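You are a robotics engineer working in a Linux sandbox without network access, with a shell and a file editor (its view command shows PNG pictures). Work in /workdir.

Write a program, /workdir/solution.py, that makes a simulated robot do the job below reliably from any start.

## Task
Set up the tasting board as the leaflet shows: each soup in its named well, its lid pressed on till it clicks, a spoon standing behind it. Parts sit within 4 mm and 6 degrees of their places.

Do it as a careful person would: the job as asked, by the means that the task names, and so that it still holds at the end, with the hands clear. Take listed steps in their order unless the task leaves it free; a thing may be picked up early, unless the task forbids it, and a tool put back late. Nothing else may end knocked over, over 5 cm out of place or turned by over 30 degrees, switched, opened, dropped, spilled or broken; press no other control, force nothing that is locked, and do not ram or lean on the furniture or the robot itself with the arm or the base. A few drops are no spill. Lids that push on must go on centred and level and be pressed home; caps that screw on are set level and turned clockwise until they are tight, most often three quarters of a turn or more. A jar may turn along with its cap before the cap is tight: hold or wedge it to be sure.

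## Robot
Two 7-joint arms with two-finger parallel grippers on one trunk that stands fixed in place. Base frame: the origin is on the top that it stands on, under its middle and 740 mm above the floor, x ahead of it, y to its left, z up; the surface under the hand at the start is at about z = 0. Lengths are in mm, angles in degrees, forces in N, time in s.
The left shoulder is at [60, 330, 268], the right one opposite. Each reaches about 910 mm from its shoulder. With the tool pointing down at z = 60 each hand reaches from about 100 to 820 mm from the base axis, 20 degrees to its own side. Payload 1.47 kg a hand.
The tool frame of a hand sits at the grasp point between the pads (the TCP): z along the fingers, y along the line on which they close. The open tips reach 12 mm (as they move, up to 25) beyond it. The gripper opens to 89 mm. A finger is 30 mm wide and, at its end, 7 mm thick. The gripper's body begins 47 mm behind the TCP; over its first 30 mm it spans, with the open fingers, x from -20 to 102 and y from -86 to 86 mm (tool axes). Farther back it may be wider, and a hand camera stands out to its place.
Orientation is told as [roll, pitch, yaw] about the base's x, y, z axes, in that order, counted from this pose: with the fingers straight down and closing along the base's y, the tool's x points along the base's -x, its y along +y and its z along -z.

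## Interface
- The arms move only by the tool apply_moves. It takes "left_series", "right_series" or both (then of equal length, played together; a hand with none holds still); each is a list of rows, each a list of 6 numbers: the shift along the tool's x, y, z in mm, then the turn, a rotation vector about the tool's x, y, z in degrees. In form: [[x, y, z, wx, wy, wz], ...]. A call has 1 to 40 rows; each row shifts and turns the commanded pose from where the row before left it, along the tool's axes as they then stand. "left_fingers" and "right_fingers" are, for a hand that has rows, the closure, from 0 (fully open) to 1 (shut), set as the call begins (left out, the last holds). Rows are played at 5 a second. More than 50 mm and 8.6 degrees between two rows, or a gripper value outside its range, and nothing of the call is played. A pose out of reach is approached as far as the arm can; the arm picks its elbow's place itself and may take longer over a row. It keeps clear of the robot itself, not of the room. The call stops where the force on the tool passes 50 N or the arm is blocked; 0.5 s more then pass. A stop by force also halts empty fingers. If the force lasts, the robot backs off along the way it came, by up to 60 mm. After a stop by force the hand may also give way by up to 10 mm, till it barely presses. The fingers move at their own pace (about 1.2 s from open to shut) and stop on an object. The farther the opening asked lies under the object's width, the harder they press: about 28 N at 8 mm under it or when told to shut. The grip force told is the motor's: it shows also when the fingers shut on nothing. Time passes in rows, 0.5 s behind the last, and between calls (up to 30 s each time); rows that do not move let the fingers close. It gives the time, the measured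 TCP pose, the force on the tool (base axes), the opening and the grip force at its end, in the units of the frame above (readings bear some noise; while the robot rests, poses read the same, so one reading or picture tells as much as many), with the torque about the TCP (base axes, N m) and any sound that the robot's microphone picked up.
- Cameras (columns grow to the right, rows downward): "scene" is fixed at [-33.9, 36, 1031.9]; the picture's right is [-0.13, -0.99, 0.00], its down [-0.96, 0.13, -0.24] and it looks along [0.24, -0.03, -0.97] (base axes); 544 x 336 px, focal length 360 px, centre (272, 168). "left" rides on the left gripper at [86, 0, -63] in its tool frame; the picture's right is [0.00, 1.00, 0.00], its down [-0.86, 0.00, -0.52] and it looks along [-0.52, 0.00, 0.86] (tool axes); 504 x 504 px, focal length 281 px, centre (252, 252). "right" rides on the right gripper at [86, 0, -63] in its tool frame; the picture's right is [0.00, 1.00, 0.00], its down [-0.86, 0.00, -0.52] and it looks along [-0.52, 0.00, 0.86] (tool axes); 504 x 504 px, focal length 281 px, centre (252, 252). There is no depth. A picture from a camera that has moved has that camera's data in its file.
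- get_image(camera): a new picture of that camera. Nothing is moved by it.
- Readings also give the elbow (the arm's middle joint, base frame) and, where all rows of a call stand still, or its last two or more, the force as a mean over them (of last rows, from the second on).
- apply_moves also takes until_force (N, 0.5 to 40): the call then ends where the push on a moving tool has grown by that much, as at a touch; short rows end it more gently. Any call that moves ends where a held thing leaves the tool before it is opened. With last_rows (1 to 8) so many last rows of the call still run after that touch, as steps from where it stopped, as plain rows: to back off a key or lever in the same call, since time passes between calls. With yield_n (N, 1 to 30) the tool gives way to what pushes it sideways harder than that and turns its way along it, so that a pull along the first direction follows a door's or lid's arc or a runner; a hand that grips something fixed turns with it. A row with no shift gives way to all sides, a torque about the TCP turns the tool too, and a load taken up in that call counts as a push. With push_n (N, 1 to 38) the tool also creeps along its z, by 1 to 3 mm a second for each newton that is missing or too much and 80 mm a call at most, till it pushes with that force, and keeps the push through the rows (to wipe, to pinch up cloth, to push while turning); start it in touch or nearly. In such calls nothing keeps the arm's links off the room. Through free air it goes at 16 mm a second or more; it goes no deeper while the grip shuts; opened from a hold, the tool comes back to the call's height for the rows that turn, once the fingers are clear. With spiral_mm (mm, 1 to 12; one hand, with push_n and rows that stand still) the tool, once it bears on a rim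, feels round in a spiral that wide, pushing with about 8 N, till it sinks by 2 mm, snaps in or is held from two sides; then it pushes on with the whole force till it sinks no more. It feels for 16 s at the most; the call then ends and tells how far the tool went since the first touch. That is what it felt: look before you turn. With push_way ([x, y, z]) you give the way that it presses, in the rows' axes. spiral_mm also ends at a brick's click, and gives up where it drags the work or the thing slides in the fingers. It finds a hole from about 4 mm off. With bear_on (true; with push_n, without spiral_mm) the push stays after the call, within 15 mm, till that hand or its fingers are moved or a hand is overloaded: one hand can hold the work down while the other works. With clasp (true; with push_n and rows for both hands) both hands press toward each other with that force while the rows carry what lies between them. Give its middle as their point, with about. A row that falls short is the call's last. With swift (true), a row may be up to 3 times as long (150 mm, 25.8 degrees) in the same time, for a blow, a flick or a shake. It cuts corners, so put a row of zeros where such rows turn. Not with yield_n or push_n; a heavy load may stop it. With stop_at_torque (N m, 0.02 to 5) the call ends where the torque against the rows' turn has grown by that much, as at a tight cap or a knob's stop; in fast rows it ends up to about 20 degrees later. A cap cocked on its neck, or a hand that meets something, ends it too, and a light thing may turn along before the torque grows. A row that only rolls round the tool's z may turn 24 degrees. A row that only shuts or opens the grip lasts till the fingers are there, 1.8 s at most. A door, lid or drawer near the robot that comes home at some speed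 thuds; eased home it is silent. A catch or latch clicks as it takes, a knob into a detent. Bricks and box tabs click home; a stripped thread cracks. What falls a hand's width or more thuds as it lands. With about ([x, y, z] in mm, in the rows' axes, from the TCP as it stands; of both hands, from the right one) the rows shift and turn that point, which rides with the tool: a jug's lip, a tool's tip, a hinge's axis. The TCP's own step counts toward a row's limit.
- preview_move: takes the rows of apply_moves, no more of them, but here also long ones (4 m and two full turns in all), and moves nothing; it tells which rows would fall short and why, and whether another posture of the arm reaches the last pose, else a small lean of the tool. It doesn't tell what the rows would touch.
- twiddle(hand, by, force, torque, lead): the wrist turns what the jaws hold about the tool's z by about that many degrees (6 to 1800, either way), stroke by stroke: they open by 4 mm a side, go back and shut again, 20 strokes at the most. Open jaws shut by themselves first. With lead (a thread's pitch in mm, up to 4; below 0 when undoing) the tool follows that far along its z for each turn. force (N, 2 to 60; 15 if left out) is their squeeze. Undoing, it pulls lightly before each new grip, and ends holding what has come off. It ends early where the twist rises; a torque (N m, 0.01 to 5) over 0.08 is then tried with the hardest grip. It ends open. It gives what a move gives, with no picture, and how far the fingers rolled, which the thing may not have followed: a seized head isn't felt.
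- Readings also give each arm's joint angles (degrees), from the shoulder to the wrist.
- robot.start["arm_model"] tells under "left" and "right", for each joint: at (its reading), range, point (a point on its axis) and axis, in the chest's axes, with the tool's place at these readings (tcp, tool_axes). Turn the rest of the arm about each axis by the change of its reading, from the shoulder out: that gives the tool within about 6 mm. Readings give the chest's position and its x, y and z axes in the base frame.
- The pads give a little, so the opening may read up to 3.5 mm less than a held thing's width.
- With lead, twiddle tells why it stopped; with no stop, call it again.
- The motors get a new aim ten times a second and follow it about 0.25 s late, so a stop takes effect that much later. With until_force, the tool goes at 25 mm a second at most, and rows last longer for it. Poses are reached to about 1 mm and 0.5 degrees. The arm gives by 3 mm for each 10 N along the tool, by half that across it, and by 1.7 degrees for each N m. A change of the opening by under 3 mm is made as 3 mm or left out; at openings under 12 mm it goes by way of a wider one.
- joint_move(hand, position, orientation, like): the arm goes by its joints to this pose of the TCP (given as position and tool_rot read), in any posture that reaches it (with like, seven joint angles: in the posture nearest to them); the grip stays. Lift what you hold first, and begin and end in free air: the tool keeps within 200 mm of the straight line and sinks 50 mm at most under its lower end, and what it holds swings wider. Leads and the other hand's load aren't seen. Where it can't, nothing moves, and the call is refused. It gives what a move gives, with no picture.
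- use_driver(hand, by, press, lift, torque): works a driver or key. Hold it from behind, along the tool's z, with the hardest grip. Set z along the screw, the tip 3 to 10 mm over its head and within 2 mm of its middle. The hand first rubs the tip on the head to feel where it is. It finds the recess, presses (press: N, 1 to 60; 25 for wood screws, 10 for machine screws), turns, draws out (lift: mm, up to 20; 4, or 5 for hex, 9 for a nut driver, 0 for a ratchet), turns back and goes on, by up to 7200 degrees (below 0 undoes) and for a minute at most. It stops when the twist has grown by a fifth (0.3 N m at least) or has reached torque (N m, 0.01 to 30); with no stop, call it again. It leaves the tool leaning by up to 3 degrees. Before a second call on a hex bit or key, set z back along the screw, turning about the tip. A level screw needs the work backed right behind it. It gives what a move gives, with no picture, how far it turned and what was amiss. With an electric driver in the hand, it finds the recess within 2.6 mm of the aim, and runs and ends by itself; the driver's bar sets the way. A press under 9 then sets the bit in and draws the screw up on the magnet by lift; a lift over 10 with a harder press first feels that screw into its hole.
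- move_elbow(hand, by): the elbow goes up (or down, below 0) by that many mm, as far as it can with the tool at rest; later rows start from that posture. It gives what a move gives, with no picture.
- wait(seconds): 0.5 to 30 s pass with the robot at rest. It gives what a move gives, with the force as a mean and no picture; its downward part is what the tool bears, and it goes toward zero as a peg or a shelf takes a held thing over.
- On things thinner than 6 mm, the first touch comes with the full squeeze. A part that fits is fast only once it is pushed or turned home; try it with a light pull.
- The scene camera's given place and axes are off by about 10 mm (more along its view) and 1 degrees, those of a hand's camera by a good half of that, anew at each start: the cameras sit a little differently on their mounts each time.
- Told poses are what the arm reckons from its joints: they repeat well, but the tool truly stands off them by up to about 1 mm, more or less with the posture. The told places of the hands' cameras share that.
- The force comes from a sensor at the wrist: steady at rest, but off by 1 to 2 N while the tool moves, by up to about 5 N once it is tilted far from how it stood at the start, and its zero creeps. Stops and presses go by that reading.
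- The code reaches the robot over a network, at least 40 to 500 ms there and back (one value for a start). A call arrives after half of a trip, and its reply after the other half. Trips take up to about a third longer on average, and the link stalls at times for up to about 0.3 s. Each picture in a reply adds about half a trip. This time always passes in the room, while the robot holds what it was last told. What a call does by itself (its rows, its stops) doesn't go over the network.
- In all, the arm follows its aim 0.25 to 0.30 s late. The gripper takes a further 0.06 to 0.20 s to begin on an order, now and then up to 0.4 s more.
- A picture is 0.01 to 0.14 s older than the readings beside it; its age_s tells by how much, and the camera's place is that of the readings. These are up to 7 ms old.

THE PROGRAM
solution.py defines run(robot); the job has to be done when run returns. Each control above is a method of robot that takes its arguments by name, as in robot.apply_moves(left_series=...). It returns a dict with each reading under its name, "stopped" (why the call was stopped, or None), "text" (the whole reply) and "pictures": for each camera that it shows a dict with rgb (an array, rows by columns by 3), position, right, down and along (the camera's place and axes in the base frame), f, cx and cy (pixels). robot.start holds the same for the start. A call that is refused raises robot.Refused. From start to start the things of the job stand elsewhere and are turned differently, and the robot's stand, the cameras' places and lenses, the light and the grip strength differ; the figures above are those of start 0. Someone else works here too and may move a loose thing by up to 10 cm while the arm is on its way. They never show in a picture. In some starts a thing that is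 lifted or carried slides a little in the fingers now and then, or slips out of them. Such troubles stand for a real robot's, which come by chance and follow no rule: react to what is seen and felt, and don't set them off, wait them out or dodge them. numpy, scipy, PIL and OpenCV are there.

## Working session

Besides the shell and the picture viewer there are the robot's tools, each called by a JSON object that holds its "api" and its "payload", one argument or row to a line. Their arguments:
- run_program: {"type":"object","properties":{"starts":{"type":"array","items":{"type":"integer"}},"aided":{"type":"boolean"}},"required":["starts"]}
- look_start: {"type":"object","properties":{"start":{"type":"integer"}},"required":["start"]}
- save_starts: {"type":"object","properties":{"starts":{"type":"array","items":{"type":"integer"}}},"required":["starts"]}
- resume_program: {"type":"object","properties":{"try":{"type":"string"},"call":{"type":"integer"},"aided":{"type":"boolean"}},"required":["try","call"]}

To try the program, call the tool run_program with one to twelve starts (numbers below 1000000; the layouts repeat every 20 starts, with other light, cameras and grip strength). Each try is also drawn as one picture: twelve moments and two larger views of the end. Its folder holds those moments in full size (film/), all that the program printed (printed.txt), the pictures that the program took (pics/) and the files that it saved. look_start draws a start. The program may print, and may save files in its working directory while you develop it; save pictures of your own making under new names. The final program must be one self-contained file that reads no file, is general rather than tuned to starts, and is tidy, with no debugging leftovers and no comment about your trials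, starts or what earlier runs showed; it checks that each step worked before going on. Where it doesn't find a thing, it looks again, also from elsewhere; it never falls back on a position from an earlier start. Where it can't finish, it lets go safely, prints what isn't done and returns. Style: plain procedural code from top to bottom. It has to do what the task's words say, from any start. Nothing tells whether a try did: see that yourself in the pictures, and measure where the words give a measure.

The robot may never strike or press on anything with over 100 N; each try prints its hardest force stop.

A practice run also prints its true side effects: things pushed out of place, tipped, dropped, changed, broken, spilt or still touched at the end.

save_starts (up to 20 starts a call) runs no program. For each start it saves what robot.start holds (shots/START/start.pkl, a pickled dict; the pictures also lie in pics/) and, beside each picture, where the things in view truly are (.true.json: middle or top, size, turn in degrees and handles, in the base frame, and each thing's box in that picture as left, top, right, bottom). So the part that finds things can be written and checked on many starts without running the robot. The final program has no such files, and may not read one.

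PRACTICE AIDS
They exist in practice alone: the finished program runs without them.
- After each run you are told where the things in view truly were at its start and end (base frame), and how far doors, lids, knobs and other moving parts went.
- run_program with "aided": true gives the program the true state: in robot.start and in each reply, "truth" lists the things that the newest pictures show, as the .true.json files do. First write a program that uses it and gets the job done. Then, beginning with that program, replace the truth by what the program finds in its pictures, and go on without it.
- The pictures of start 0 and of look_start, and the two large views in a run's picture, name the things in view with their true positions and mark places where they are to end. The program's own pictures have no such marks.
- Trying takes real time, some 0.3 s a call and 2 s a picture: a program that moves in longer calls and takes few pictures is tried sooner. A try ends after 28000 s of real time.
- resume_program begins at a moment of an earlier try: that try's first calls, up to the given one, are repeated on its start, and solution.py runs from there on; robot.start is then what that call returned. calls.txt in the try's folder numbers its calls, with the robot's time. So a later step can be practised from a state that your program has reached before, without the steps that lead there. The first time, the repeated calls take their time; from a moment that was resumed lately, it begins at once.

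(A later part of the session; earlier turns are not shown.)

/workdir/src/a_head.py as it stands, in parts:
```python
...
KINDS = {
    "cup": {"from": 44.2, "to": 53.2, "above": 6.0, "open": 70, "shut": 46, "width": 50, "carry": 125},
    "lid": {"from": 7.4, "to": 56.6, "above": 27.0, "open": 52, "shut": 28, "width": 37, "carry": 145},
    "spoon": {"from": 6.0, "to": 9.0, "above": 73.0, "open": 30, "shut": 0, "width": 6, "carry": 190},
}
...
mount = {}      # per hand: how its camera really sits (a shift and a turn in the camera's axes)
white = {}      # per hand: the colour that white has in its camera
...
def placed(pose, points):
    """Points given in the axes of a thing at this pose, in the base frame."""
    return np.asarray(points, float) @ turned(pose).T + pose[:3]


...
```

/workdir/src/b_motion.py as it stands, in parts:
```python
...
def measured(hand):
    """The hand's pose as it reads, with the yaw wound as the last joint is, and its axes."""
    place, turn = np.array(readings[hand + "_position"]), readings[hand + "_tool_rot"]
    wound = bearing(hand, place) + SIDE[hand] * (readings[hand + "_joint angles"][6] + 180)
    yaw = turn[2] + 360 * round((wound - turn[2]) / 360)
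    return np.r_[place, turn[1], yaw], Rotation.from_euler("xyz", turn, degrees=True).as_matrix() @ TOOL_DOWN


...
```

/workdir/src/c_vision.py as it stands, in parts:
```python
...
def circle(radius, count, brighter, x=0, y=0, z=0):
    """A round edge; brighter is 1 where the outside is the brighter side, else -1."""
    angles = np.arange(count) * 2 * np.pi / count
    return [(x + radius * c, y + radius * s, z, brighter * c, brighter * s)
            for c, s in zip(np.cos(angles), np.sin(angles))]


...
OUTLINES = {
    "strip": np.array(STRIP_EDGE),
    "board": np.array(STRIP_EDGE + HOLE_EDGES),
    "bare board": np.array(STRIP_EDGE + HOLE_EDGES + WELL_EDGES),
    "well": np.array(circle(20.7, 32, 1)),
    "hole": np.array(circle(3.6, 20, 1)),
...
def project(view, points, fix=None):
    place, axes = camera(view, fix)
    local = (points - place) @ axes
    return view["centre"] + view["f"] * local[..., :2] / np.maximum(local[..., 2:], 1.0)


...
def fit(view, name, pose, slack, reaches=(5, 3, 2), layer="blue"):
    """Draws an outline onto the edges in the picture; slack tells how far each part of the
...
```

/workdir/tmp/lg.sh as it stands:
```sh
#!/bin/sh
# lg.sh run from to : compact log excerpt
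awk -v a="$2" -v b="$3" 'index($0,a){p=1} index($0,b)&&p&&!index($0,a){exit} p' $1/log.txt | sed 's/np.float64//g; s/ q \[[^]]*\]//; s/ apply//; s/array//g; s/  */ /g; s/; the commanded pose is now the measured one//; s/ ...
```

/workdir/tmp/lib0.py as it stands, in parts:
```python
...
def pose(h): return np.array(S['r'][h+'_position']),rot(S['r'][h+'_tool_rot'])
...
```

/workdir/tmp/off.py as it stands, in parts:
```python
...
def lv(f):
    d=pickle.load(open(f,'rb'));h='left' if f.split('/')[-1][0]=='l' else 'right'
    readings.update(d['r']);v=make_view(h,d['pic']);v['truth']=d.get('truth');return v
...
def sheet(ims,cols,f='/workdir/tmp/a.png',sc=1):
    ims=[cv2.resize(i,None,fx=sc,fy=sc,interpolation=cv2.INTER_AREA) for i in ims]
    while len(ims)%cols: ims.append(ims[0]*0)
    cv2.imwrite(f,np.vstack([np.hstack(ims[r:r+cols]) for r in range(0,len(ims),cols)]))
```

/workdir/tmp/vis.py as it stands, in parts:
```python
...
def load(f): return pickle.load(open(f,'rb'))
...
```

View /workdir/tmp/a.png

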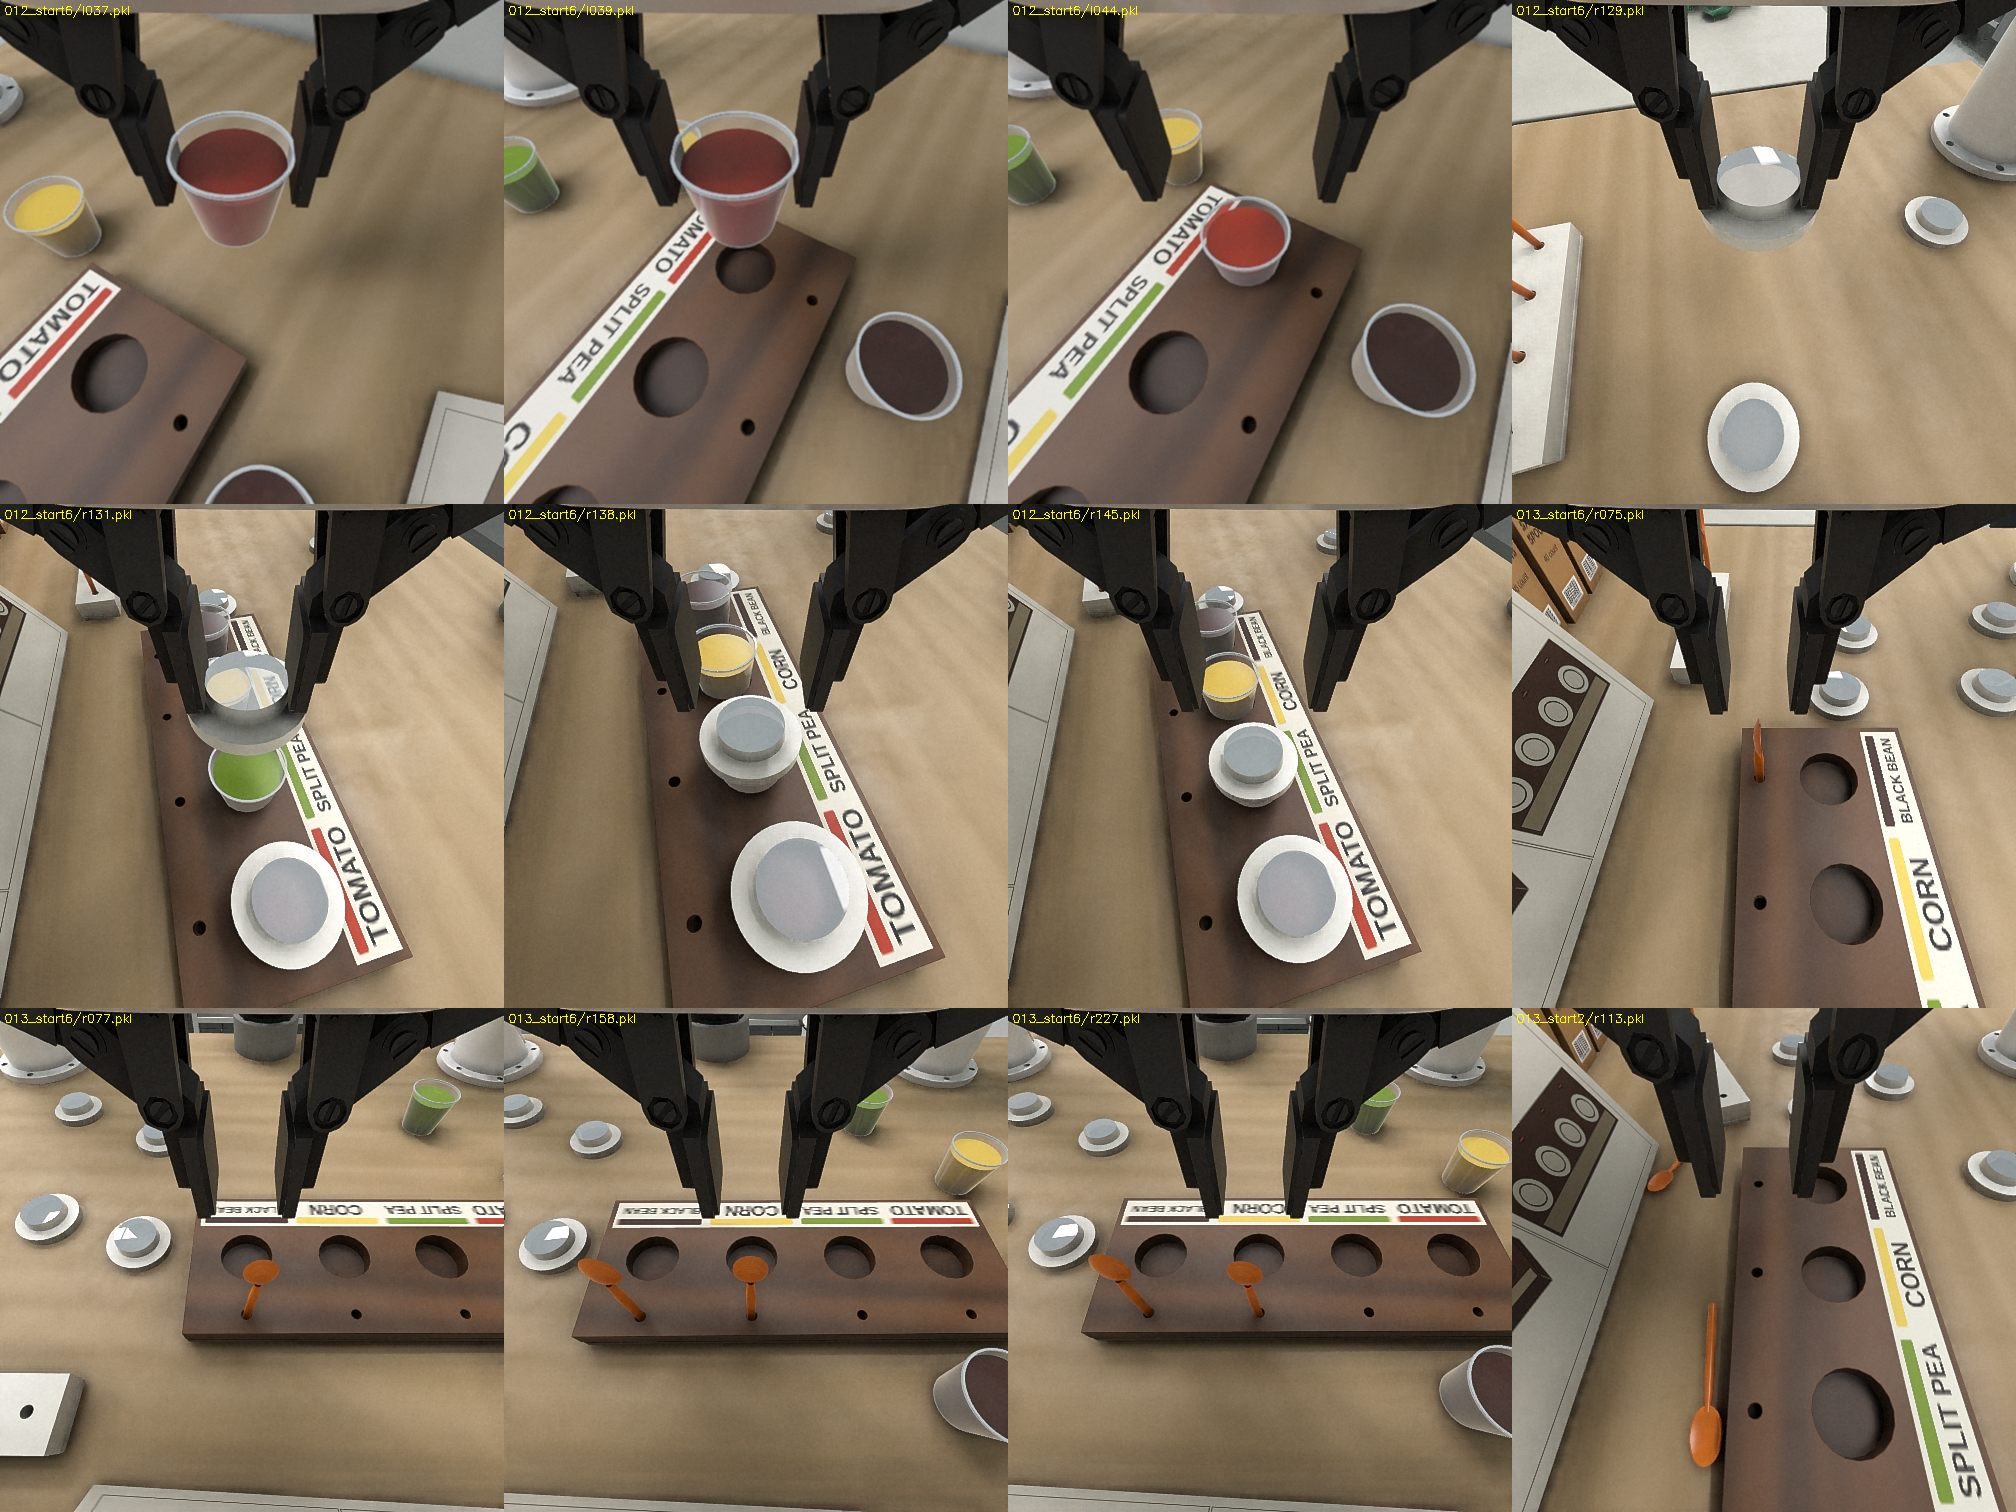

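```bash
cd /workdir && cat > tmp/ih.py <<'EOF'
exec(open('/workdir/tmp/off.py').read())
import re
def inhand(kind):
    out=[]
    for f in sorted(glob.glob('/workdir/runs/01[12]_*/[lr]*.pkl')):
        d=pickle.load(open(f,'rb'));h='left' if f.split('/')[-1][0]=='l' else 'right'
        w=d['r'][h+'_gripper_width'];K=KINDS[kind]
        if d['tag'] and d['tag'][0] in('fetch','set_'+kind) and K['shut']+2<w<K['width']+4 and (kind!='lid' or w>33):
            p=np.array(d['r'][h+'_position'])
            T=[t for t in d['truth'] if {'cup':'soup','lid':'lid','spoon':'tasting spoon'}[kind] in t['name'] and np.linalg.norm(np.array(t['centre'])-p)<40]
            if T: out.append((f,h,d,T[0]))
    return out
if __name__=='__main__':
    ims=[]
    for f,h,d,t in inhand('lid')[::5][:15]:
        mount.update(d['mount']);v=lv(f);pose,ax=measured(h)
        lid=np.r_[np.array(t['centre'])-[0,0,1.6],0,pose[4]]
        im=np.ascontiguousarray(cv2.resize(v['rgb'].astype(np.uint8)[...,::-1],None,fx=3,fy=3,interpolation=cv2.INTER_CUBIC))
        for o in (circle(28.4,24,1),circle(18,16,1,z=10.6)):
            for p in project(v,placed(lid,np.array(o)[:,:3])): cv2.circle(im,(int(p[0]*3+1.5),int(p[1]*3+1.5)),2,(0,0,255),-1)
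        ims.append(im[3*240:3*380,3*182:3*322][::-1,::-1])
    sheet(ims,5,sc=.95)
EOF
python3 tmp/ih.py && echo ok
```

```text
ok
```

View /workdir/tmp/a.png

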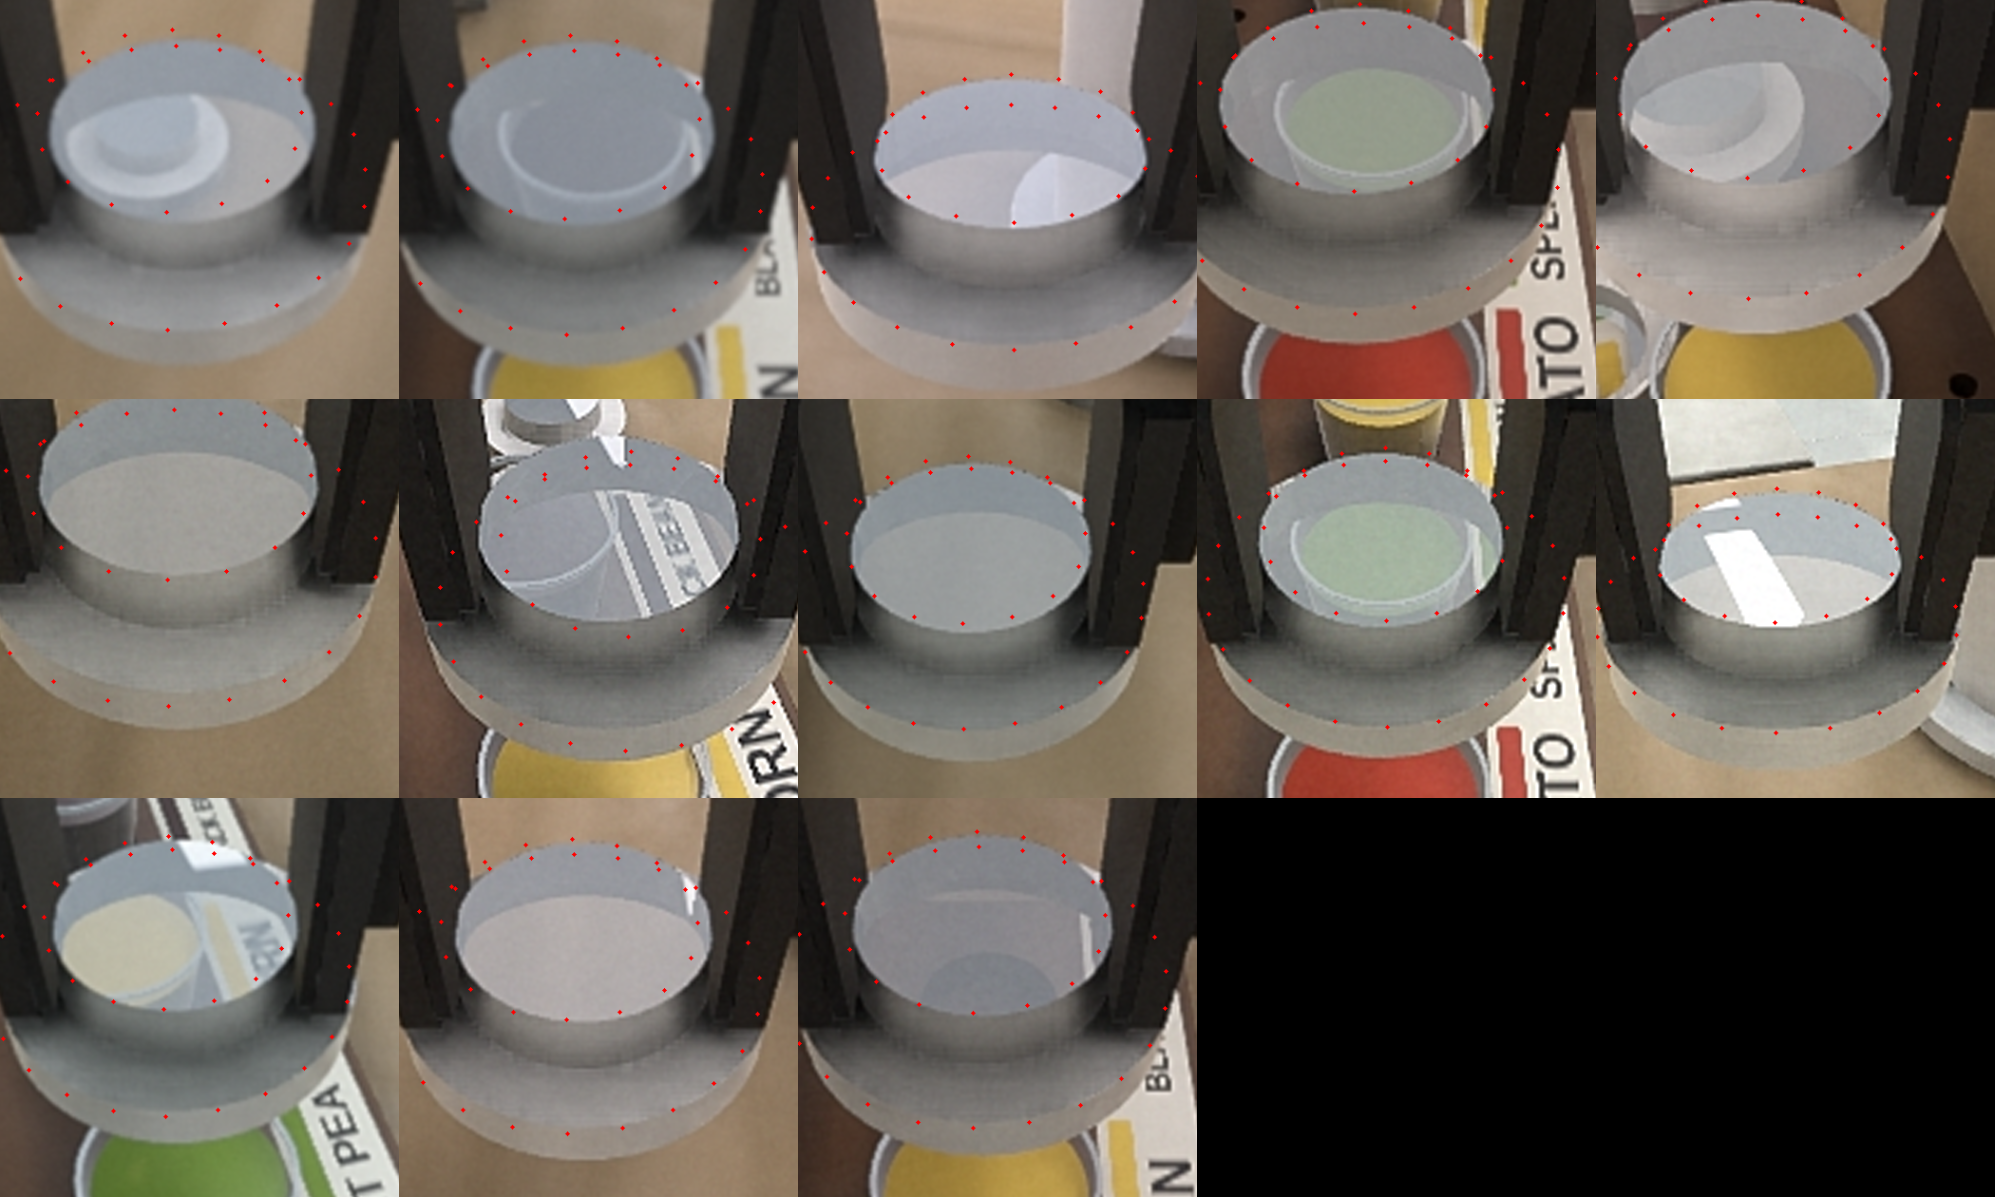

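```bash
cd /workdir && cat > tmp/ih2.py <<'EOF'
exec(open('/workdir/tmp/ih.py').read().split("if __name__")[0])
import sys
data={k:[] for k in('lid','cup')}
for k in data:
    for f,h,d,t in inhand(k):
        mount.update(d['mount']);v=lv(f);pose,ax=measured(h)
        if abs(pose[3])<1: data[k].append((f,h,dict(mount),v,pose,ax,t))
def test(k,name,slack,show=False,reaches=(8,5,3,2)):
    R=[]
    for f,h,m,v,pose,ax,t in data[k]:
        mount.update(m)
        g=np.r_[pose[:3]+ax@[0,0,KINDS[k]['above']],0,pose[4]]
        p,s=fit(v,name,g,slack,reaches)
        R.append([*((p[:3]-g[:3])@ax),p[3],s])
        if show: print(f[14:],np.round(R[-1],2),((np.array(t['centre'])-g[:3])@ax).round(1),t['tilt'])
    R=np.array(R);print(k,name,slack,'med',np.median(R,0),'mad',1.5*np.median(abs(R-np.median(R,0)),0),'max',abs(R-np.median(R,0)).max(0))
for r in (18,18.3,18.6):
    OUTLINES['a']=np.array(circle(r,32,-1,z=10.6))
    OUTLINES['b']=np.array(circle(r,32,-1,z=10.6)+[p for p in circle(28.4,48,-1,z=-7.4) if p[0]<-8])
    print(r);test('lid','a',(3,3,3,0,0));test('lid','b',(3,3,3,0,0));test('lid','b',(3,3,3,4,0))
test('cup','cup',(3,3,3,0,0));test('cup','cup',(3,3,3,4,0))
EOF
python3 tmp/ih2.py
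```

```text
18
lid a (3, 3, 3, 0, 0) med [ 0.71 -0.73  0.59  0.    0.92] mad [0.42 0.54 0.73 0.   0.06] max [3.23 2.8  3.63 0.   0.46]
lid b (3, 3, 3, 0, 0) med [-0.15 -0.71  1.36  0.    0.86] mad [0.53 0.52 0.62 0.   0.1 ] max [3.38 2.84 3.25 0.   0.24]
lid b (3, 3, 3, 4, 0) med [-0.27 -0.65  1.36 -0.57  0.87] mad [0.58 0.57 0.72 0.2  0.1 ] max [3.61 2.76 3.29 1.13 0.27]
18.3
lid a (3, 3, 3, 0, 0) med [-0.76 -0.67  1.83  0.    0.92] mad [0.45 0.6  0.57 0.   0.06] max [3.22 2.77 3.6  0.   0.42]
lid b (3, 3, 3, 0, 0) med [-0.43 -0.7   1.64  0.    0.88] mad [0.55 0.58 0.59 0.   0.1 ] max [3.53 2.86 3.28 0.   0.3 ]
lid b (3, 3, 3, 4, 0) med [-0.34 -0.7   1.54  0.37  0.88] mad [0.53 0.57 0.55 0.11 0.11] max [3.57 2.87 3.2  0.91 0.28]
18.6
lid a (3, 3, 3, 0, 0) med [-2.17 -0.64  3.11  0.    0.92] mad [0.48 0.6  0.62 0.   0.06] max [3.27 2.78 3.52 0.   0.46]
lid b (3, 3, 3, 0, 0) med [-0.66 -0.63  1.67  0.    0.79] mad [0.61 0.71 0.95 0.   0.07] max [3.66 2.97 3.73 0.   0.33]
lid b (3, 3, 3, 4, 0) med [-0.3  -0.74  1.6   1.35  0.86] mad [0.47 0.57 0.65 0.14 0.08] max [3.49 2.95 3.24 1.55 0.23]
cup cup (3, 3, 3, 0, 0) med [ 0.77  0.11 -0.98  0.    0.7 ] mad [0.47 0.58 0.61 0.   0.07] max [1.64 1.18 2.34 0.   0.24]
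cup cup (3, 3, 3, 4, 0) med [ 0.79  0.13 -0.95 -0.02  0.7 ] mad [0.53 0.59 0.63 0.26 0.05] max [1.87 1.2  2.4  1.96 0.23]
```

```bash
cd /workdir && cat > tmp/or.py <<'EOF'
exec(open('/workdir/tmp/off.py').read())
import re
ims=[]
def orange(view):
    hue, strength, value = cv2.split(cv2.cvtColor(cv2.GaussianBlur(view["rgb"],(0,0),.6) / white[view["hand"]].astype(np.float32), cv2.COLOR_RGB2HSV))
    return hue,strength,value
for r in sorted(glob.glob('/workdir/runs/01[12]_*')):
    L=open(r+'/log.txt').read().split('\n')
    i=[k for k,l in enumerate(L) if l.startswith('== set_spoon')][1]
    n=[int(l.split()[0]) for l in L[i:] if ' PIC ' in l][:3]
    for k in n[1:]:
        f=f'{r}/r{k:03d}.pkl';d=pickle.load(open(f,'rb'));mount.update(d['mount']);white.update(d['white']);v=lv(f)
        h,s,val=orange(v);m=(h>12)&(h<34)&(s>.68)&(val>.15)
        im=v['rgb'].astype(np.uint8)[...,::-1].copy();o=im.copy();o[m]=(255,255,0)
        if k==n[2]: print(r[-8:],'spoon hsv',[np.percentile(a[m],[5,50,95]) for a in(h,s,val)],white['right'])
        ims+=[np.hstack([im[170:370,202:302],o[170:370,202:302]])[::-1,::-1]]
sheet(ims,6,sc=1.6)
EOF
python3 tmp/or.py; grep -h "heard" runs/012_start6/log.txt | cut -c1-250 | head -5; grep -m6 -h -i "row" runs/010_start1/printed.txt | cut -c1-400
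```

```text
1_start4 spoon hsv [array([19.22, 23.55, 25.64]), array([0.68, 0.77, 0.93]), array([0.2 , 0.49, 0.62])] [193.   189.97 183.39]
2_start0 spoon hsv [array([19.23, 23.01, 24.75]), array([0.69, 0.74, 0.9 ]), array([0.21, 0.54, 0.61])] [239.45 231.47 228.81]
2_start1 spoon hsv [array([18.56, 22.77, 25.13]), array([0.69, 0.76, 0.92]), array([0.27, 0.51, 0.62])] [209.57 198.9  184.57]
2_start2 spoon hsv [array([21.67, 24.12, 25.22]), array([0.69, 0.78, 0.92]), array([0.24, 0.56, 0.62])] [226.94 223.65 209.81]
2_start3 spoon hsv [array([20.91, 24.23, 25.94]), array([0.69, 0.78, 0.9 ]), array([0.26, 0.58, 0.82])] [239.79 233.85 223.72]
2_start5 spoon hsv [array([19.52, 23.8 , 25.2 ]), array([0.69, 0.77, 0.94]), array([0.24, 0.49, 0.65])] [219.42 220.32 209.66]
2_start6 spoon hsv [array([21.29, 23.89, 25.8 ]), array([0.69, 0.78, 0.92]), array([0.22, 0.5 , 0.57])] [255. 255. 248.]
2_start7 spoon hsv [array([22.18, 23.8 , 25.6 ]), array([0.69, 0.76, 0.92]), array([0.21, 0.47, 0.61])] [229.73 230.01 220.32]
2_start8 spoon hsv [array([18.16, 24.01, 25.77]), array([0.68, 0.8 , 0.89]), array([0.32, 0.51, 0.7 ])] [232.5  222.95 212.02]
117 r apply {'push_n': 27} [420.3, 214.9, 78.8] [0.1, 0.3, -90.0] F [-6.4, -10.2, 30.2] w 44.0 q [35, 50, 33, 76, -28, 62, -19] t 213.4 ['heard: snap']
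142 r apply {'push_n': 20} [419.4, 134.6, 78.2] [0.2, -0.1, -105.0] F [-2.9, -4.8, 17.7] w 47.2 q [24, 38, 34, 97, -26, 53, -7] t 257.9 ['heard: snap']
167 r apply {'push_n': 20} [420.1, 54.8, 79.7] [0.0, -0.3, 90.2] F [-5.6, -5.1, 22.5] w 43.3 q [24, 24, 25, 114, -14, 44, 146] t 303.5 ['heard: snap']
191 r apply {'push_n': 12} [419.8, -26.9, 79.3] [0.1, 0.2, -105.1] F [-2.0, -1.7, 9.5] w 48.4 q [71, 15, -31, 128, 12, 40, -44] t 350.2 ['heard: snap']
```

View /workdir/tmp/a.png

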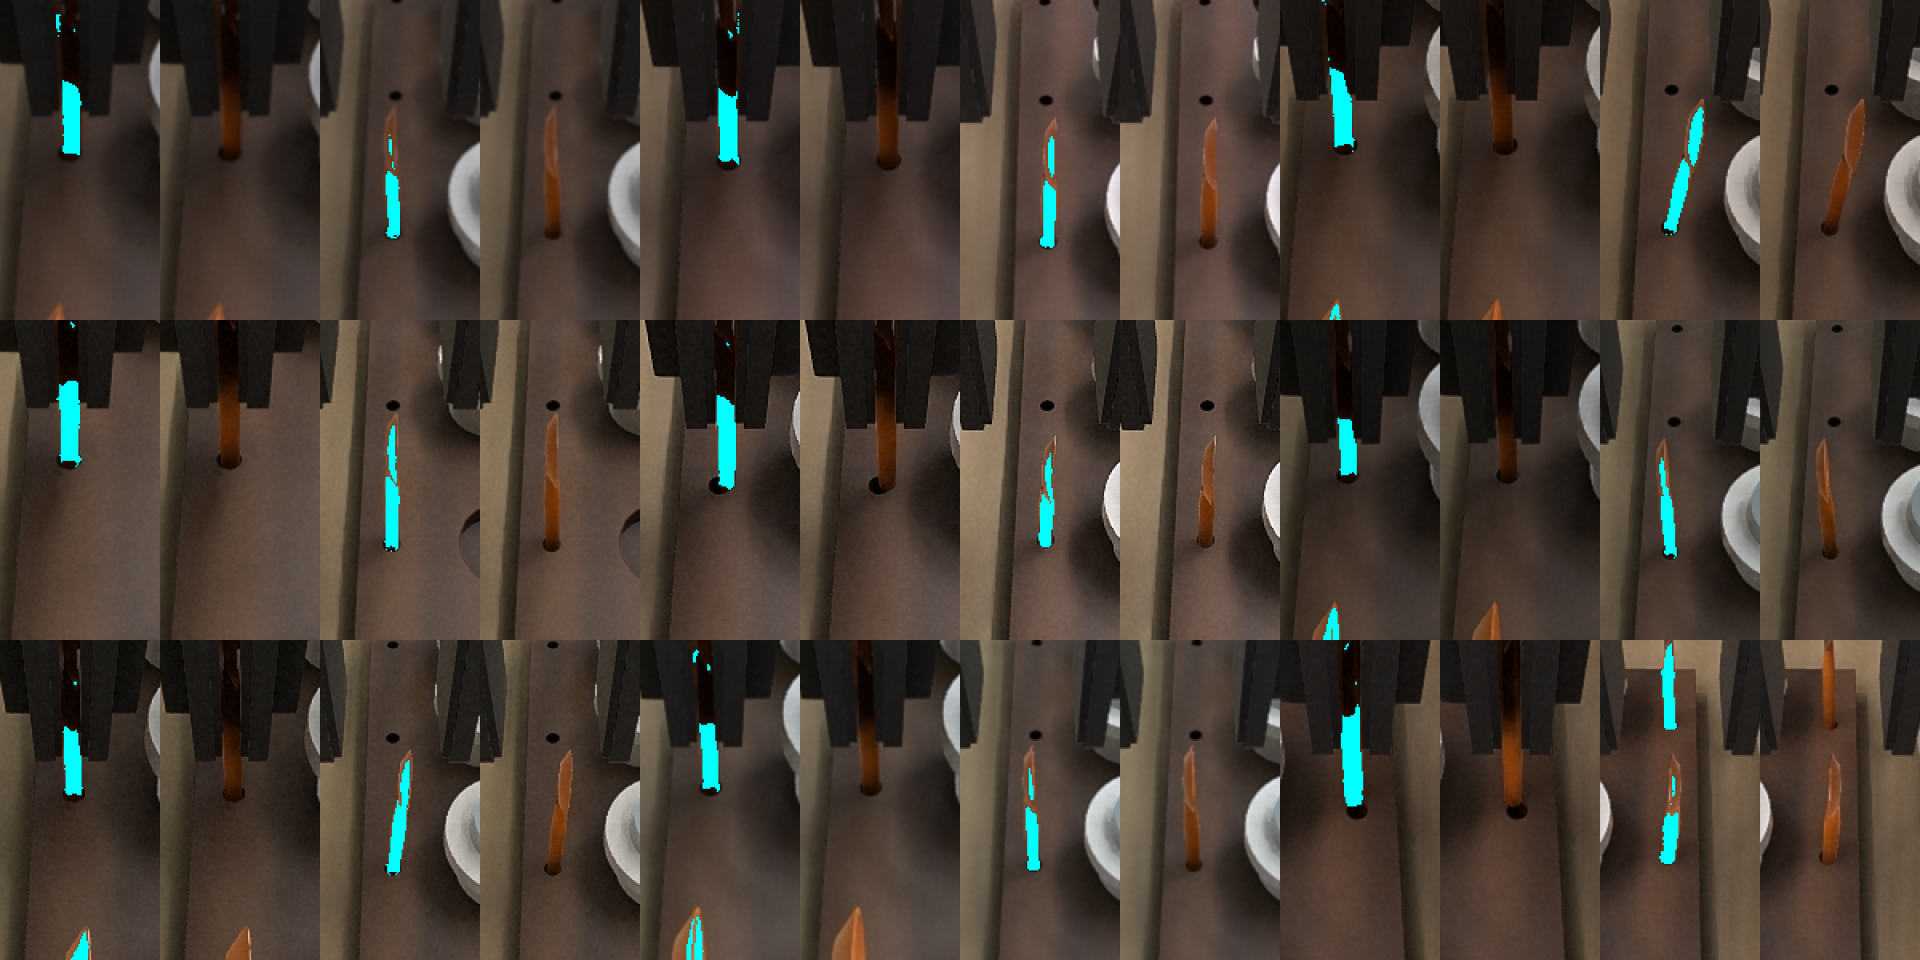

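```bash
cd /workdir && head -c 1500 runs/010_start1/printed.txt; echo; grep -h "push_n" runs/012_start*/log.txt | grep snap | sed 's/.*push_n/push/; s/ q .*//' | head -40
```

```text
push': 20} [320.8, 113.0, 79.2] [0.0, 0.3, -75.1] F [-1.4, -5.4, 19.6] w 44.9
push': 12} [319.0, 32.7, 79.4] [0.1, 0.2, -105.0] F [-0.6, -1.9, 7.6] w 45.2
push': 12} [318.2, -47.4, 79.2] [-0.2, -0.1, 89.8] F [-1.6, -1.3, 9.0] w 46.1
push': 20} [419.9, 113.3, 79.3] [0.1, -0.2, -89.9] F [-3.9, -7.3, 23.9] w 47.6
push': 12} [419.8, 32.9, 81.5] [0.1, 0.2, -105.1] F [-1.2, -1.1, 10.0] w 41.2
push': 20} [421.5, -47.1, 80.4] [0.1, -0.1, 74.6] F [-5.1, -4.2, 22.4] w 42.8
push': 12} [369.3, 161.7, 79.8] [0.3, 0.2, -75.3] F [-0.3, -0.9, 7.7] w 43.9
push': 12} [369.4, 2.0, 79.7] [0.2, 0.1, -105.0] F [-2.0, -3.4, 11.7] w 43.2
push': 20} [370.3, -79.5, 77.3] [-0.4, -0.1, -89.9] F [-3.8, -4.2, 20.8] w 51.5
push': 27} [320.2, 35.1, 81.8] [0.2, 0.1, -75.1] F [0.8, -6.4, 27.4] w 44.0
push': 12} [321.9, -49.3, 80.8] [0.0, 0.3, -104.9] F [-0.4, 0.7, 6.0] w 45.2
push': 12} [318.5, -130.2, 78.5] [-0.2, 0.2, 104.8] F [0.4, 0.5, 6.9] w 46.1
push': 12} [367.8, 164.6, 79.3] [0.4, 0.3, -104.7] F [-1.2, -1.8, 8.5] w 45.6
push': 27} [368.4, 84.9, 79.3] [-0.1, -0.2, -90.2] F [-4.4, -7.6, 27.0] w 44.8
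push': 12} [367.7, 3.9, 80.8] [0.3, -0.1, -74.9] F [-2.4, -2.4, 13.7] w 37.2
push': 27} [420.3, 214.9, 78.8] [0.1, 0.3, -90.0] F [-6.4, -10.2, 30.2] w 44.0
push': 20} [419.4, 134.6, 78.2] [0.2, -0.1, -105.0] F [-2.9, -4.8, 17.7] w 47.2
push': 20} [420.1, 54.8, 79.7] [0.0, -0.3, 90.2] F [-5.6, -5.1, 22.5] w 43.3
push': 12} [419.8, -26.9, 79.3] [0.1, 0.2, -105.1] F [-2.0, -1.7, 9.5] w 48.4
push': 12} [417.5, 114.2, 80.0] [0.1, 0.0, -105.2] F [-0.1, 0.7, 7.7] w 42.4
push': 20} [418.5, 33.5, 80.0] [0.0, -0.2, -104.8] F [-4.3, -7.1, 19.9] w 42.4
push': 12} [418.0, -47.4, 80.4] [0.2, 0.2, -105.2] F [-2.5, -1.8, 11.7] w 42.8
push': 12} [419.1, -127.2, 81.7] [0.1, -0.2, -74.9] F [-4.4, -1.1, 17.2] w 37.6
push': 12} [417.8, 214.4, 79.7] [0.4, 0.3, -89.9] F [0.1, 0.7, 7.5] w 45.2
push': 12} [417.1, 133.5, 79.3] [0.2, 0.1, -90.0] F [0.3, -0.1, 7.9] w 46.8
push': 20} [419.0, 54.2, 81.0] [0.2, -0.2, -89.7] F [-5.0, -5.0, 24.0] w 38.2
```

```bash
cd /workdir && ls runs/010_start1 | head; head -c 1800 runs/010_start1/*.txt | cut -c1-420; grep -h -o "\['[^T].*" runs/01[123]*/log.txt | sed 's/[0-9.-]\+/N/g' | sort | uniq -c | sort -rn | head -20 | cut -c1-330
```

```text
calls.txt
film
film.png
log.txt
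pics
printed.txt
solution.py
==> runs/010_start1/calls.txt <==
1 2.1 s joint_move
2 5.0 s joint_move
3 5.3 s preview_move
4 5.7 s preview_move
5 6.1 s preview_move
6 6.5 s preview_move
7 6.8 s preview_move
8 7.2 s preview_move
9 7.6 s preview_move
10 8.0 s preview_move
11 8.4 s preview_move
12 8.8 s preview_move
13 9.2 s preview_move
14 9.6 s preview_move
15 10.0 s preview_move
16 10.4 s preview_move
17 10.8 s preview_move
18 11.1 s preview_move
19 11.5 s preview_move
20 11.9 s preview_move
21 12.3 s preview_move
22 12.7 s preview_move
23 13.1 s preview_move
24 13.4 s preview_move
25 13.8 s preview_move
26 14.3 s preview_move
27 14.7 s preview_move
28 15.1 s preview_move
29 15.4 s preview_move
30 15.8 s preview_move
31 16.1 s preview_move
32 16.6 s preview_move
33 16.9 s preview_move
34 17.3 s preview_move
35 17.7 s preview_move
36 18.1 s preview_move
37 18.6 s preview_move
38 18.9 s preview_move
39 19.3 s preview_move
40 19.7 s preview_move
41 20.1 s preview_move
42 20.4 s preview_move
43 21.0 s preview_move
44 21.4 s preview_move
45 21.8 s preview_move
46 22.2 s preview_move
47 22.6 s preview_move
48 23.0 s preview_move
49 23.3 s preview_move
50 23.7 s preview_move
51 24.1 s preview_move
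52 24.6 s preview_move
53 24.9 s preview_move
54 25.3 s preview_move
55 25.6 s preview_move
56 26.0 s preview_move
57 26.3 s preview_move
58 26.7 s preview_move
59 27.1 s preview_move
60 27.5 s preview_move
61 27.8 s preview_move
62 28.2 s preview_move
63 28.6 s preview_move
64 29.0 s preview_move
65 29.3 s preview_move
66 29.7 s preview_move
67 30.0 s preview_move
68 30.4 s preview_move
69 30.9 s preview_move
70 31.2 s preview_move
71 31.6 s preview_move
72 31.9 s preview_move
73 32.3 s preview_move
74 32.7 s preview_move
75 33.1 s preview_move
76 33.6 s preview_move
77 34.0 s preview_move
78 34.4 s preview_move
79 34.7 s preview_move
80 35.1 s 
==> runs/010_start1/log.txt <==
0 110 -180
     0 16 right hand would fall short: row 15, 16 (row 15: the arm would meet the robot's body; short by 28.0 mm and 0.0 degrees; no clear posture reaches the last pose from here; it does with the tool turned by [0.0, 15.0, 0.0] degrees about the base axes)
     -8 17 right hand would fall short: row 17 (row 17: the arm would meet the robot's body; short by 88.0 mm and 0.0 degrees; no clear posture reaches the last pose from here; it does with the tool turned by [-11.0, 11.0, 1.0] degrees about the base axes)
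     -16 17 every row is in reach
     -24 17 every row is in reach
0 110 -140
     0 11 right hand would fall short: row 10, 11 (row 10: the arm would meet the robot's body; short by 28.0 mm and 0.0 degrees; no clear posture reaches the last pose from here)
     -8 11 right hand would fall short: row 10, 11 (row 10: the arm would meet the robot's body; short by 9.0 mm and 0.0 degrees; no clear posture reaches the last pose from here)
     -16 11 right hand would fall short: row 11 (row 11: the arm would meet the robot's body; short by 71.0 mm and 0.0 degrees; no clear posture reaches the last pose from here)
     -24 12 right hand would fall short: row 11, 12 (row 11: the arm would meet the robot's body; short by 4.0 mm and 0.0 degrees; no clear posture reaches the last pose from here)
0 110 -100
     0 4 right hand would fall short: row 3, 4 (row 3: the arm would meet the robot's body; short by 51.0 mm and 0.0 degrees; no clear posture reaches the last pose from here)
     -8 6 right hand would fall short: row 5, 6 (row 5: the arm would meet the robot's body; short by 47.0 mm and 0.0 degrees; no clear posture reaches the last pose from here)
     -16 7 right hand would fall short: row 6, 7 (row 6: the arm would meet the robot's body; short by 43.0 mm a
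==> runs/010_start1/printed.txt <==
     29 ['heard: snap']
     24 ['right hand out of reach, approached as far as the arm can: row N (row N: the arm would meet the other arm; short by N mm and N degrees)']
     16 ['stopped in row N (right hand): the held thing left the tool; the commanded pose is now the measured one']
      8 ['left hand out of reach, approached as far as the arm can: row N (row N: the arm would meet the other arm; short by N mm and N degrees)']
      7 ['the right tool went since the first touch: [N, N, N]', 'stopped in row N (right hand): it sank and bears again, or is held from two sides; the commanded pose is now the measured one']
      5 ['the right tool went since the first touch: [N, N, N]']
      2 ['centre'][:N])Ntarget_of('spoon',y)[:N]
      1 ['stopped in row N (left hand): the held thing left the tool; the commanded pose is now the measured one']
      1 ['heard: thud', 'stopped in row N (right hand): the held thing left the tool; the commanded pose is now the measured one']
```

```bash
cd /workdir && for r in runs/012_start{0,2,3,6,8}; do awk '/== set_lid/{p=1;next} /^==/{if(p)print "";p=0} p&&/# (cup|seat|lid)/{printf "%s", $0} p&&/until_force.: 4/&&/TOUCH/{split($0,a,"[][]"); split(a[2],b,","); printf " touchz %s", b[3]}' $r/log.txt | tr -s ' ' ; done; for r in runs/012_start{0,3,8}; do awk '/== set_cup/{p=1;next} /^==/{if(p)print "";p=0} p&&/# (well|seat)/{printf "%s", $0}' $r/log.txt | tr -s ' ' ; done
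```

```text
 # cup [ 0.6 -1.4 0. 0. 0. ] 0.61 # seat [0. 0.7 0.4 0.2 0. ] # lid [0.3 0.2 3.4 0. 0. ] 0.9 touchz 81.2
 # cup [ 0.7 -1.4 0. 0. 0. ] 0.73 # seat [ 0.5 0.9 -0.1 0.1 -0.1] # lid [ 0.7 -0.2 3.4 0. 0. ] 0.88 touchz 81.3
 # cup [ 0.1 -1.5 0. 0. 0. ] 0.69 # seat [-0.1 0. -0.1 -0.1 -0.2] # lid [0.3 0.2 3.4 0. 0. ] 0.9 touchz 81.3
 # cup [ 0.1 -2.4 0. 0. 0. ] 0.69 # seat [ 0.8 0.3 0. 0.1 -0.2] # lid [ 0.1 -0. 3.4 0. 0. ] 0.96 touchz 81.1
 # cup [-0.9 -1.7 0. 0. 0. ] 0.61 # seat [ 0. 0.2 -0.1 0.1 0.1] # lid [-0.4 0. 3.4 0. 0. ] 0.85 touchz 81.0
 # cup [-1.4 -2.8 0. 0. 0. ] 0.59 # seat [-0. 0.2 3.2 0.1 0.2] # lid [-0.7 -0.1 3.4 0. 0. ] 0.98 touchz 81.1
 # cup [ 0.8 -0.6 0. 0. 0. ] 0.23 # seat [ 0.8 0.8 2.6 0.1 -0.1] # lid [0.6 0.3 3.4 0. 0. ] 0.35 touchz 83.5
 # cup [ 2.6 -3.9 0. 0. 0. ] 0.5 # seat [-0.3 0.5 2.5 0. 0.1] # lid [ 0.4 -0.4 3.4 0. 0. ] 0.5 touchz 82.7
 # cup [-2.7 -4. 0. 0. 0. ] 0.58 # seat [ 1.1 0.6 4. 0.2 -0.1] # lid [0.9 1. 3.4 0. 0. ] 0.81 touchz 80.4
 # cup [1.1 1.3 0. 0. 0. ] 0.64 # seat [-0.2 0.5 -0.2 -0.1 0.1] # lid [-0. 0.1 3.4 0. 0. ] 0.96 touchz 81.1
 # cup [0.2 2.3 0. 0. 0. ] 0.64 # seat [ 0.4 -0.3 -0.2 0. 0.1] # lid [ 0.2 -0.4 3.4 0. 0. ] 0.9 touchz 81.3
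 # cup [0.9 1.9 0. 0. 0. ] 0.59 # seat [ 0. -0. -0.5 -0.3 0.2] # lid [0.1 0.2 3.4 0. 0. ] 0.9 touchz 81.3
 # cup [0.1 1.7 0. 0. 0. ] 0.84 # seat [-0.3 0.2 0.5 -0.1 -0.2] # lid [-0.1 0.5 3.4 0. 0. ] 0.81 touchz 81.2
 # cup [-1.1 0. 0. 0. 0. ] 0.61 # seat [ 0.2 -0.4 0.4 -0.3 0.1] # lid [-0.9 -1. 3.4 0. 0. ] 0.96 touchz 82.1
 # cup [-2.2 -0.3 0. 0. 0. ] 0.59 # seat [ 0.5 -0.7 0.6 0. 0.1] # lid [-0.3 -0.7 3.4 0. 0. ] 0.94 touchz 81.9
 # cup [-1.9 -0.6 0. 0. 0. ] 0.61 # seat [ 0.4 0. -0.1 -0.1 0. ] # lid [-0.8 -0.1 3.4 0. 0. ] 0.92 touchz 81.9
 # well [-0.4 -0.1 0. 0. 0. ] 0.78 # seat [-0.1 -0. -0.6 0. 0.2]
 # well [ 0.9 -1.3 0. 0. 0. ] 0.75 # seat [-0.7 -0.5 0.4 0.1 0.1]
 # well [-0. -0.3 0. 0. 0. ] 0.78 # seat [-0.5 -0.3 0.2 0.1 0. ]
 # well [-0.2 -0.6 0. 0. 0. ] 0.84 # seat [-0.1 -0.2 0.1 0.2 -0.1]
 # well [-0.7 -0.3 0. 0. 0. ] 0.94 # seat [ 0.5 -0.5 0. 0.3 0. ]
 # well [-1.2 -0.2 0. 0. 0. ] 0.91 # seat [-0.2 -0.5 -0.2 0.4 0. ]
 # well [-0.1 0.1 0. 0. 0. ] 0.81 # seat [ 0.1 -0.1 -0.2 0. -0.1]
 # well [-0.4 -0.1 0. 0. 0. ] 0.78 # seat [-0.6 -0.2 -0.2 0. -0.1]
 # well [-0.2 -0.1 0. 0. 0. ] 0.78 # seat [-0.5 -0.7 -0.3 -0.1 0. ]
```

```bash
cd /workdir && sh tmp/lg.sh runs/012_start2 "== set_lid right 40" "== serve lid -120" 210 | grep -v "sight\|choose" | cut -c1-210
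```

```text
(no output)
```

```bash
cd /workdir && grep "^== se" runs/012_start2/log.txt | tr '\n' ';'; sh tmp/lg.sh runs/012_start2 "== set_lid right -40" "== serve lid -120" 210 | cut -c1-210;  sh tmp/lg.sh runs/012_start2 "== set_lid right 120" "== serve lid 40" 210 | tail -9 | cut -c1-210
```

```text
== serve cup 120;== set_cup left 120;== serve cup 40;== serve cup -40;== set_cup left -40;== serve cup -120;== set_cup left -120;== serve lid 120;== set_lid right 120;== serve lid -40;== set_lid right -40;== serve lid -120;== set_lid right -120;== serve spoon 120;== set_spoon right 120;== serve spoon 40;== set_spoon right 40;== serve spoon -40;== set_spoon right -40;== serve spoon -120;== set_spoon right -120;== set_lid right -40
123 r PIC corn d[-0.9, -1.3, -112.6] z[9.0, 54.0] yaw-23.0 tilt0 | lid d[0.1, 1.7, -25.6] z[110.0, 128.0] yaw62.0 tilt0
 # cup [-0.9 -1.7 0. 0. 0. ] 0.61
124 r [368.6, 0.7, 107.9] [0.1, 0.1, -104.9] F [0.5, -0.1, 0.1] w 36.8 t 198.8 
125 r {'until_force': 3} [367.4, 0.2, 93.7] [0.1, 0.1, -104.9] F [0.2, -0.1, 0.1] w 36.8 t 200.3 
126 r {'until_force': 3} [367.9, 0.7, 83.5] [0.1, 0.1, -104.9] F [0.5, -0.5, 1.2] w 36.8 t 202.0 ['TOUCH']
 # seat [ 0. 0.2 -0.1 0.1 0.1]
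127 r {'right': 0.49} [367.9, 0.6, 83.4] [0.1, 0.1, -104.9] F [0.4, -0.1, 0.4] w 45.5 t 203.3 
128 r [367.9, 0.8, 108.9] [0.1, 0.1, -104.9] F [0.3, -0.3, 0.0] w 45.5 t 204.2 
129 r [368.3, 0.8, 116.3] [0.1, 0.1, -104.9] F [0.6, -0.2, -0.3] w 45.5 t 205.1 
130 r PIC corn d[-0.3, 1.2, -84.3] z[9.0, 54.0] yaw-23.0 tilt0 | lid d[-0.3, 2.2, -58.3] z[49.0, 67.0] yaw62.0 tilt0
 # lid [-0.4 0. 3.4 0. 0. ] 0.85
131 r [368.2, 0.8, 98.4] [0.0, 0.0, -104.9] F [0.4, 0.1, 0.0] w 45.5 t 206.8 
132 r {'until_force': 4} [368.8, 1.4, 81.0] [0.1, 0.0, -104.9] F [0.3, -1.1, 1.4] w 45.5 t 208.9 ['TOUCH']
133 r {'push_n': 12} [369.4, 2.0, 79.7] [0.2, 0.1, -105.0] F [-2.0, -3.4, 11.7] w 43.2 t 211.3 ['heard: snap']
134 r [367.8, 0.9, 93.1] [0.1, 0.0, -105.0] F [0.4, -0.1, -0.3] w 45.3 t 212.3 ['stopped in row 3 (right hand): the held thing left the tool']
135 r [367.5, 1.0, 140.9] [0.1, 0.1, -105.0] F [0.6, 0.1, -0.1] w 45.3 t 214.2 
136 r PIC corn d[0.5, 2.0, -108.9] z[9.0, 54.0] yaw-23.0 tilt0 | lid d[0.5, 2.0, -83.9] z[48.0, 66.0] yaw62.0 tilt0
 # seat [ 0.8 0.2 -0.2 0. 0.2]
230 r PIC spoon d[-0.2, 0.8, -26.4] z[9.0, 100.0] yaw-89.0 tilt1
231 r {'right': 0.71} [417.1, -78.9, 81.2] [0.2, 0.0, -89.6] F [0.5, 0.0, 0.3] w 26.0 t 355.0 
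232 r [417.7, -78.8, 142.0] [-0.1, 0.1, -89.6] F [0.8, -0.1, 0.4] w 26.0 t 356.7 
233 r PIC spoon d[3.3, 5.8, -88.0] z[8.0, 101.0] yaw-89.0 tilt8
234 l joint [349.9, 444.3, 329.9] [-0.1, -0.1, 90.0] F [-0.2, -0.4, 0.0] w 64.4 t 357.8 
235 r [417.8, -79.0, 259.4] [-0.1, 0.1, -89.6] F [0.7, -0.1, 0.2] w 26.0 t 359.7 
236 r joint [350.0, -355.6, 329.8] [0.0, -0.2, -90.0] F [0.9, -0.1, 0.3] w 26.0 t 362.1 
 # mount {'left': ([ 3.4, -1.6, 1.4, 0.3, 0.3, 0.1]), 'right': ([-2.3, -5.7, 8.7, 0.3, -0.3, 0.1])} elbow-by 306.0 {'middle': ([370.3, 44.3]), 'cups': {'split pea': ([151. , 218.3, 44.2, 0. , 0. ])}, 'lids': [(
```

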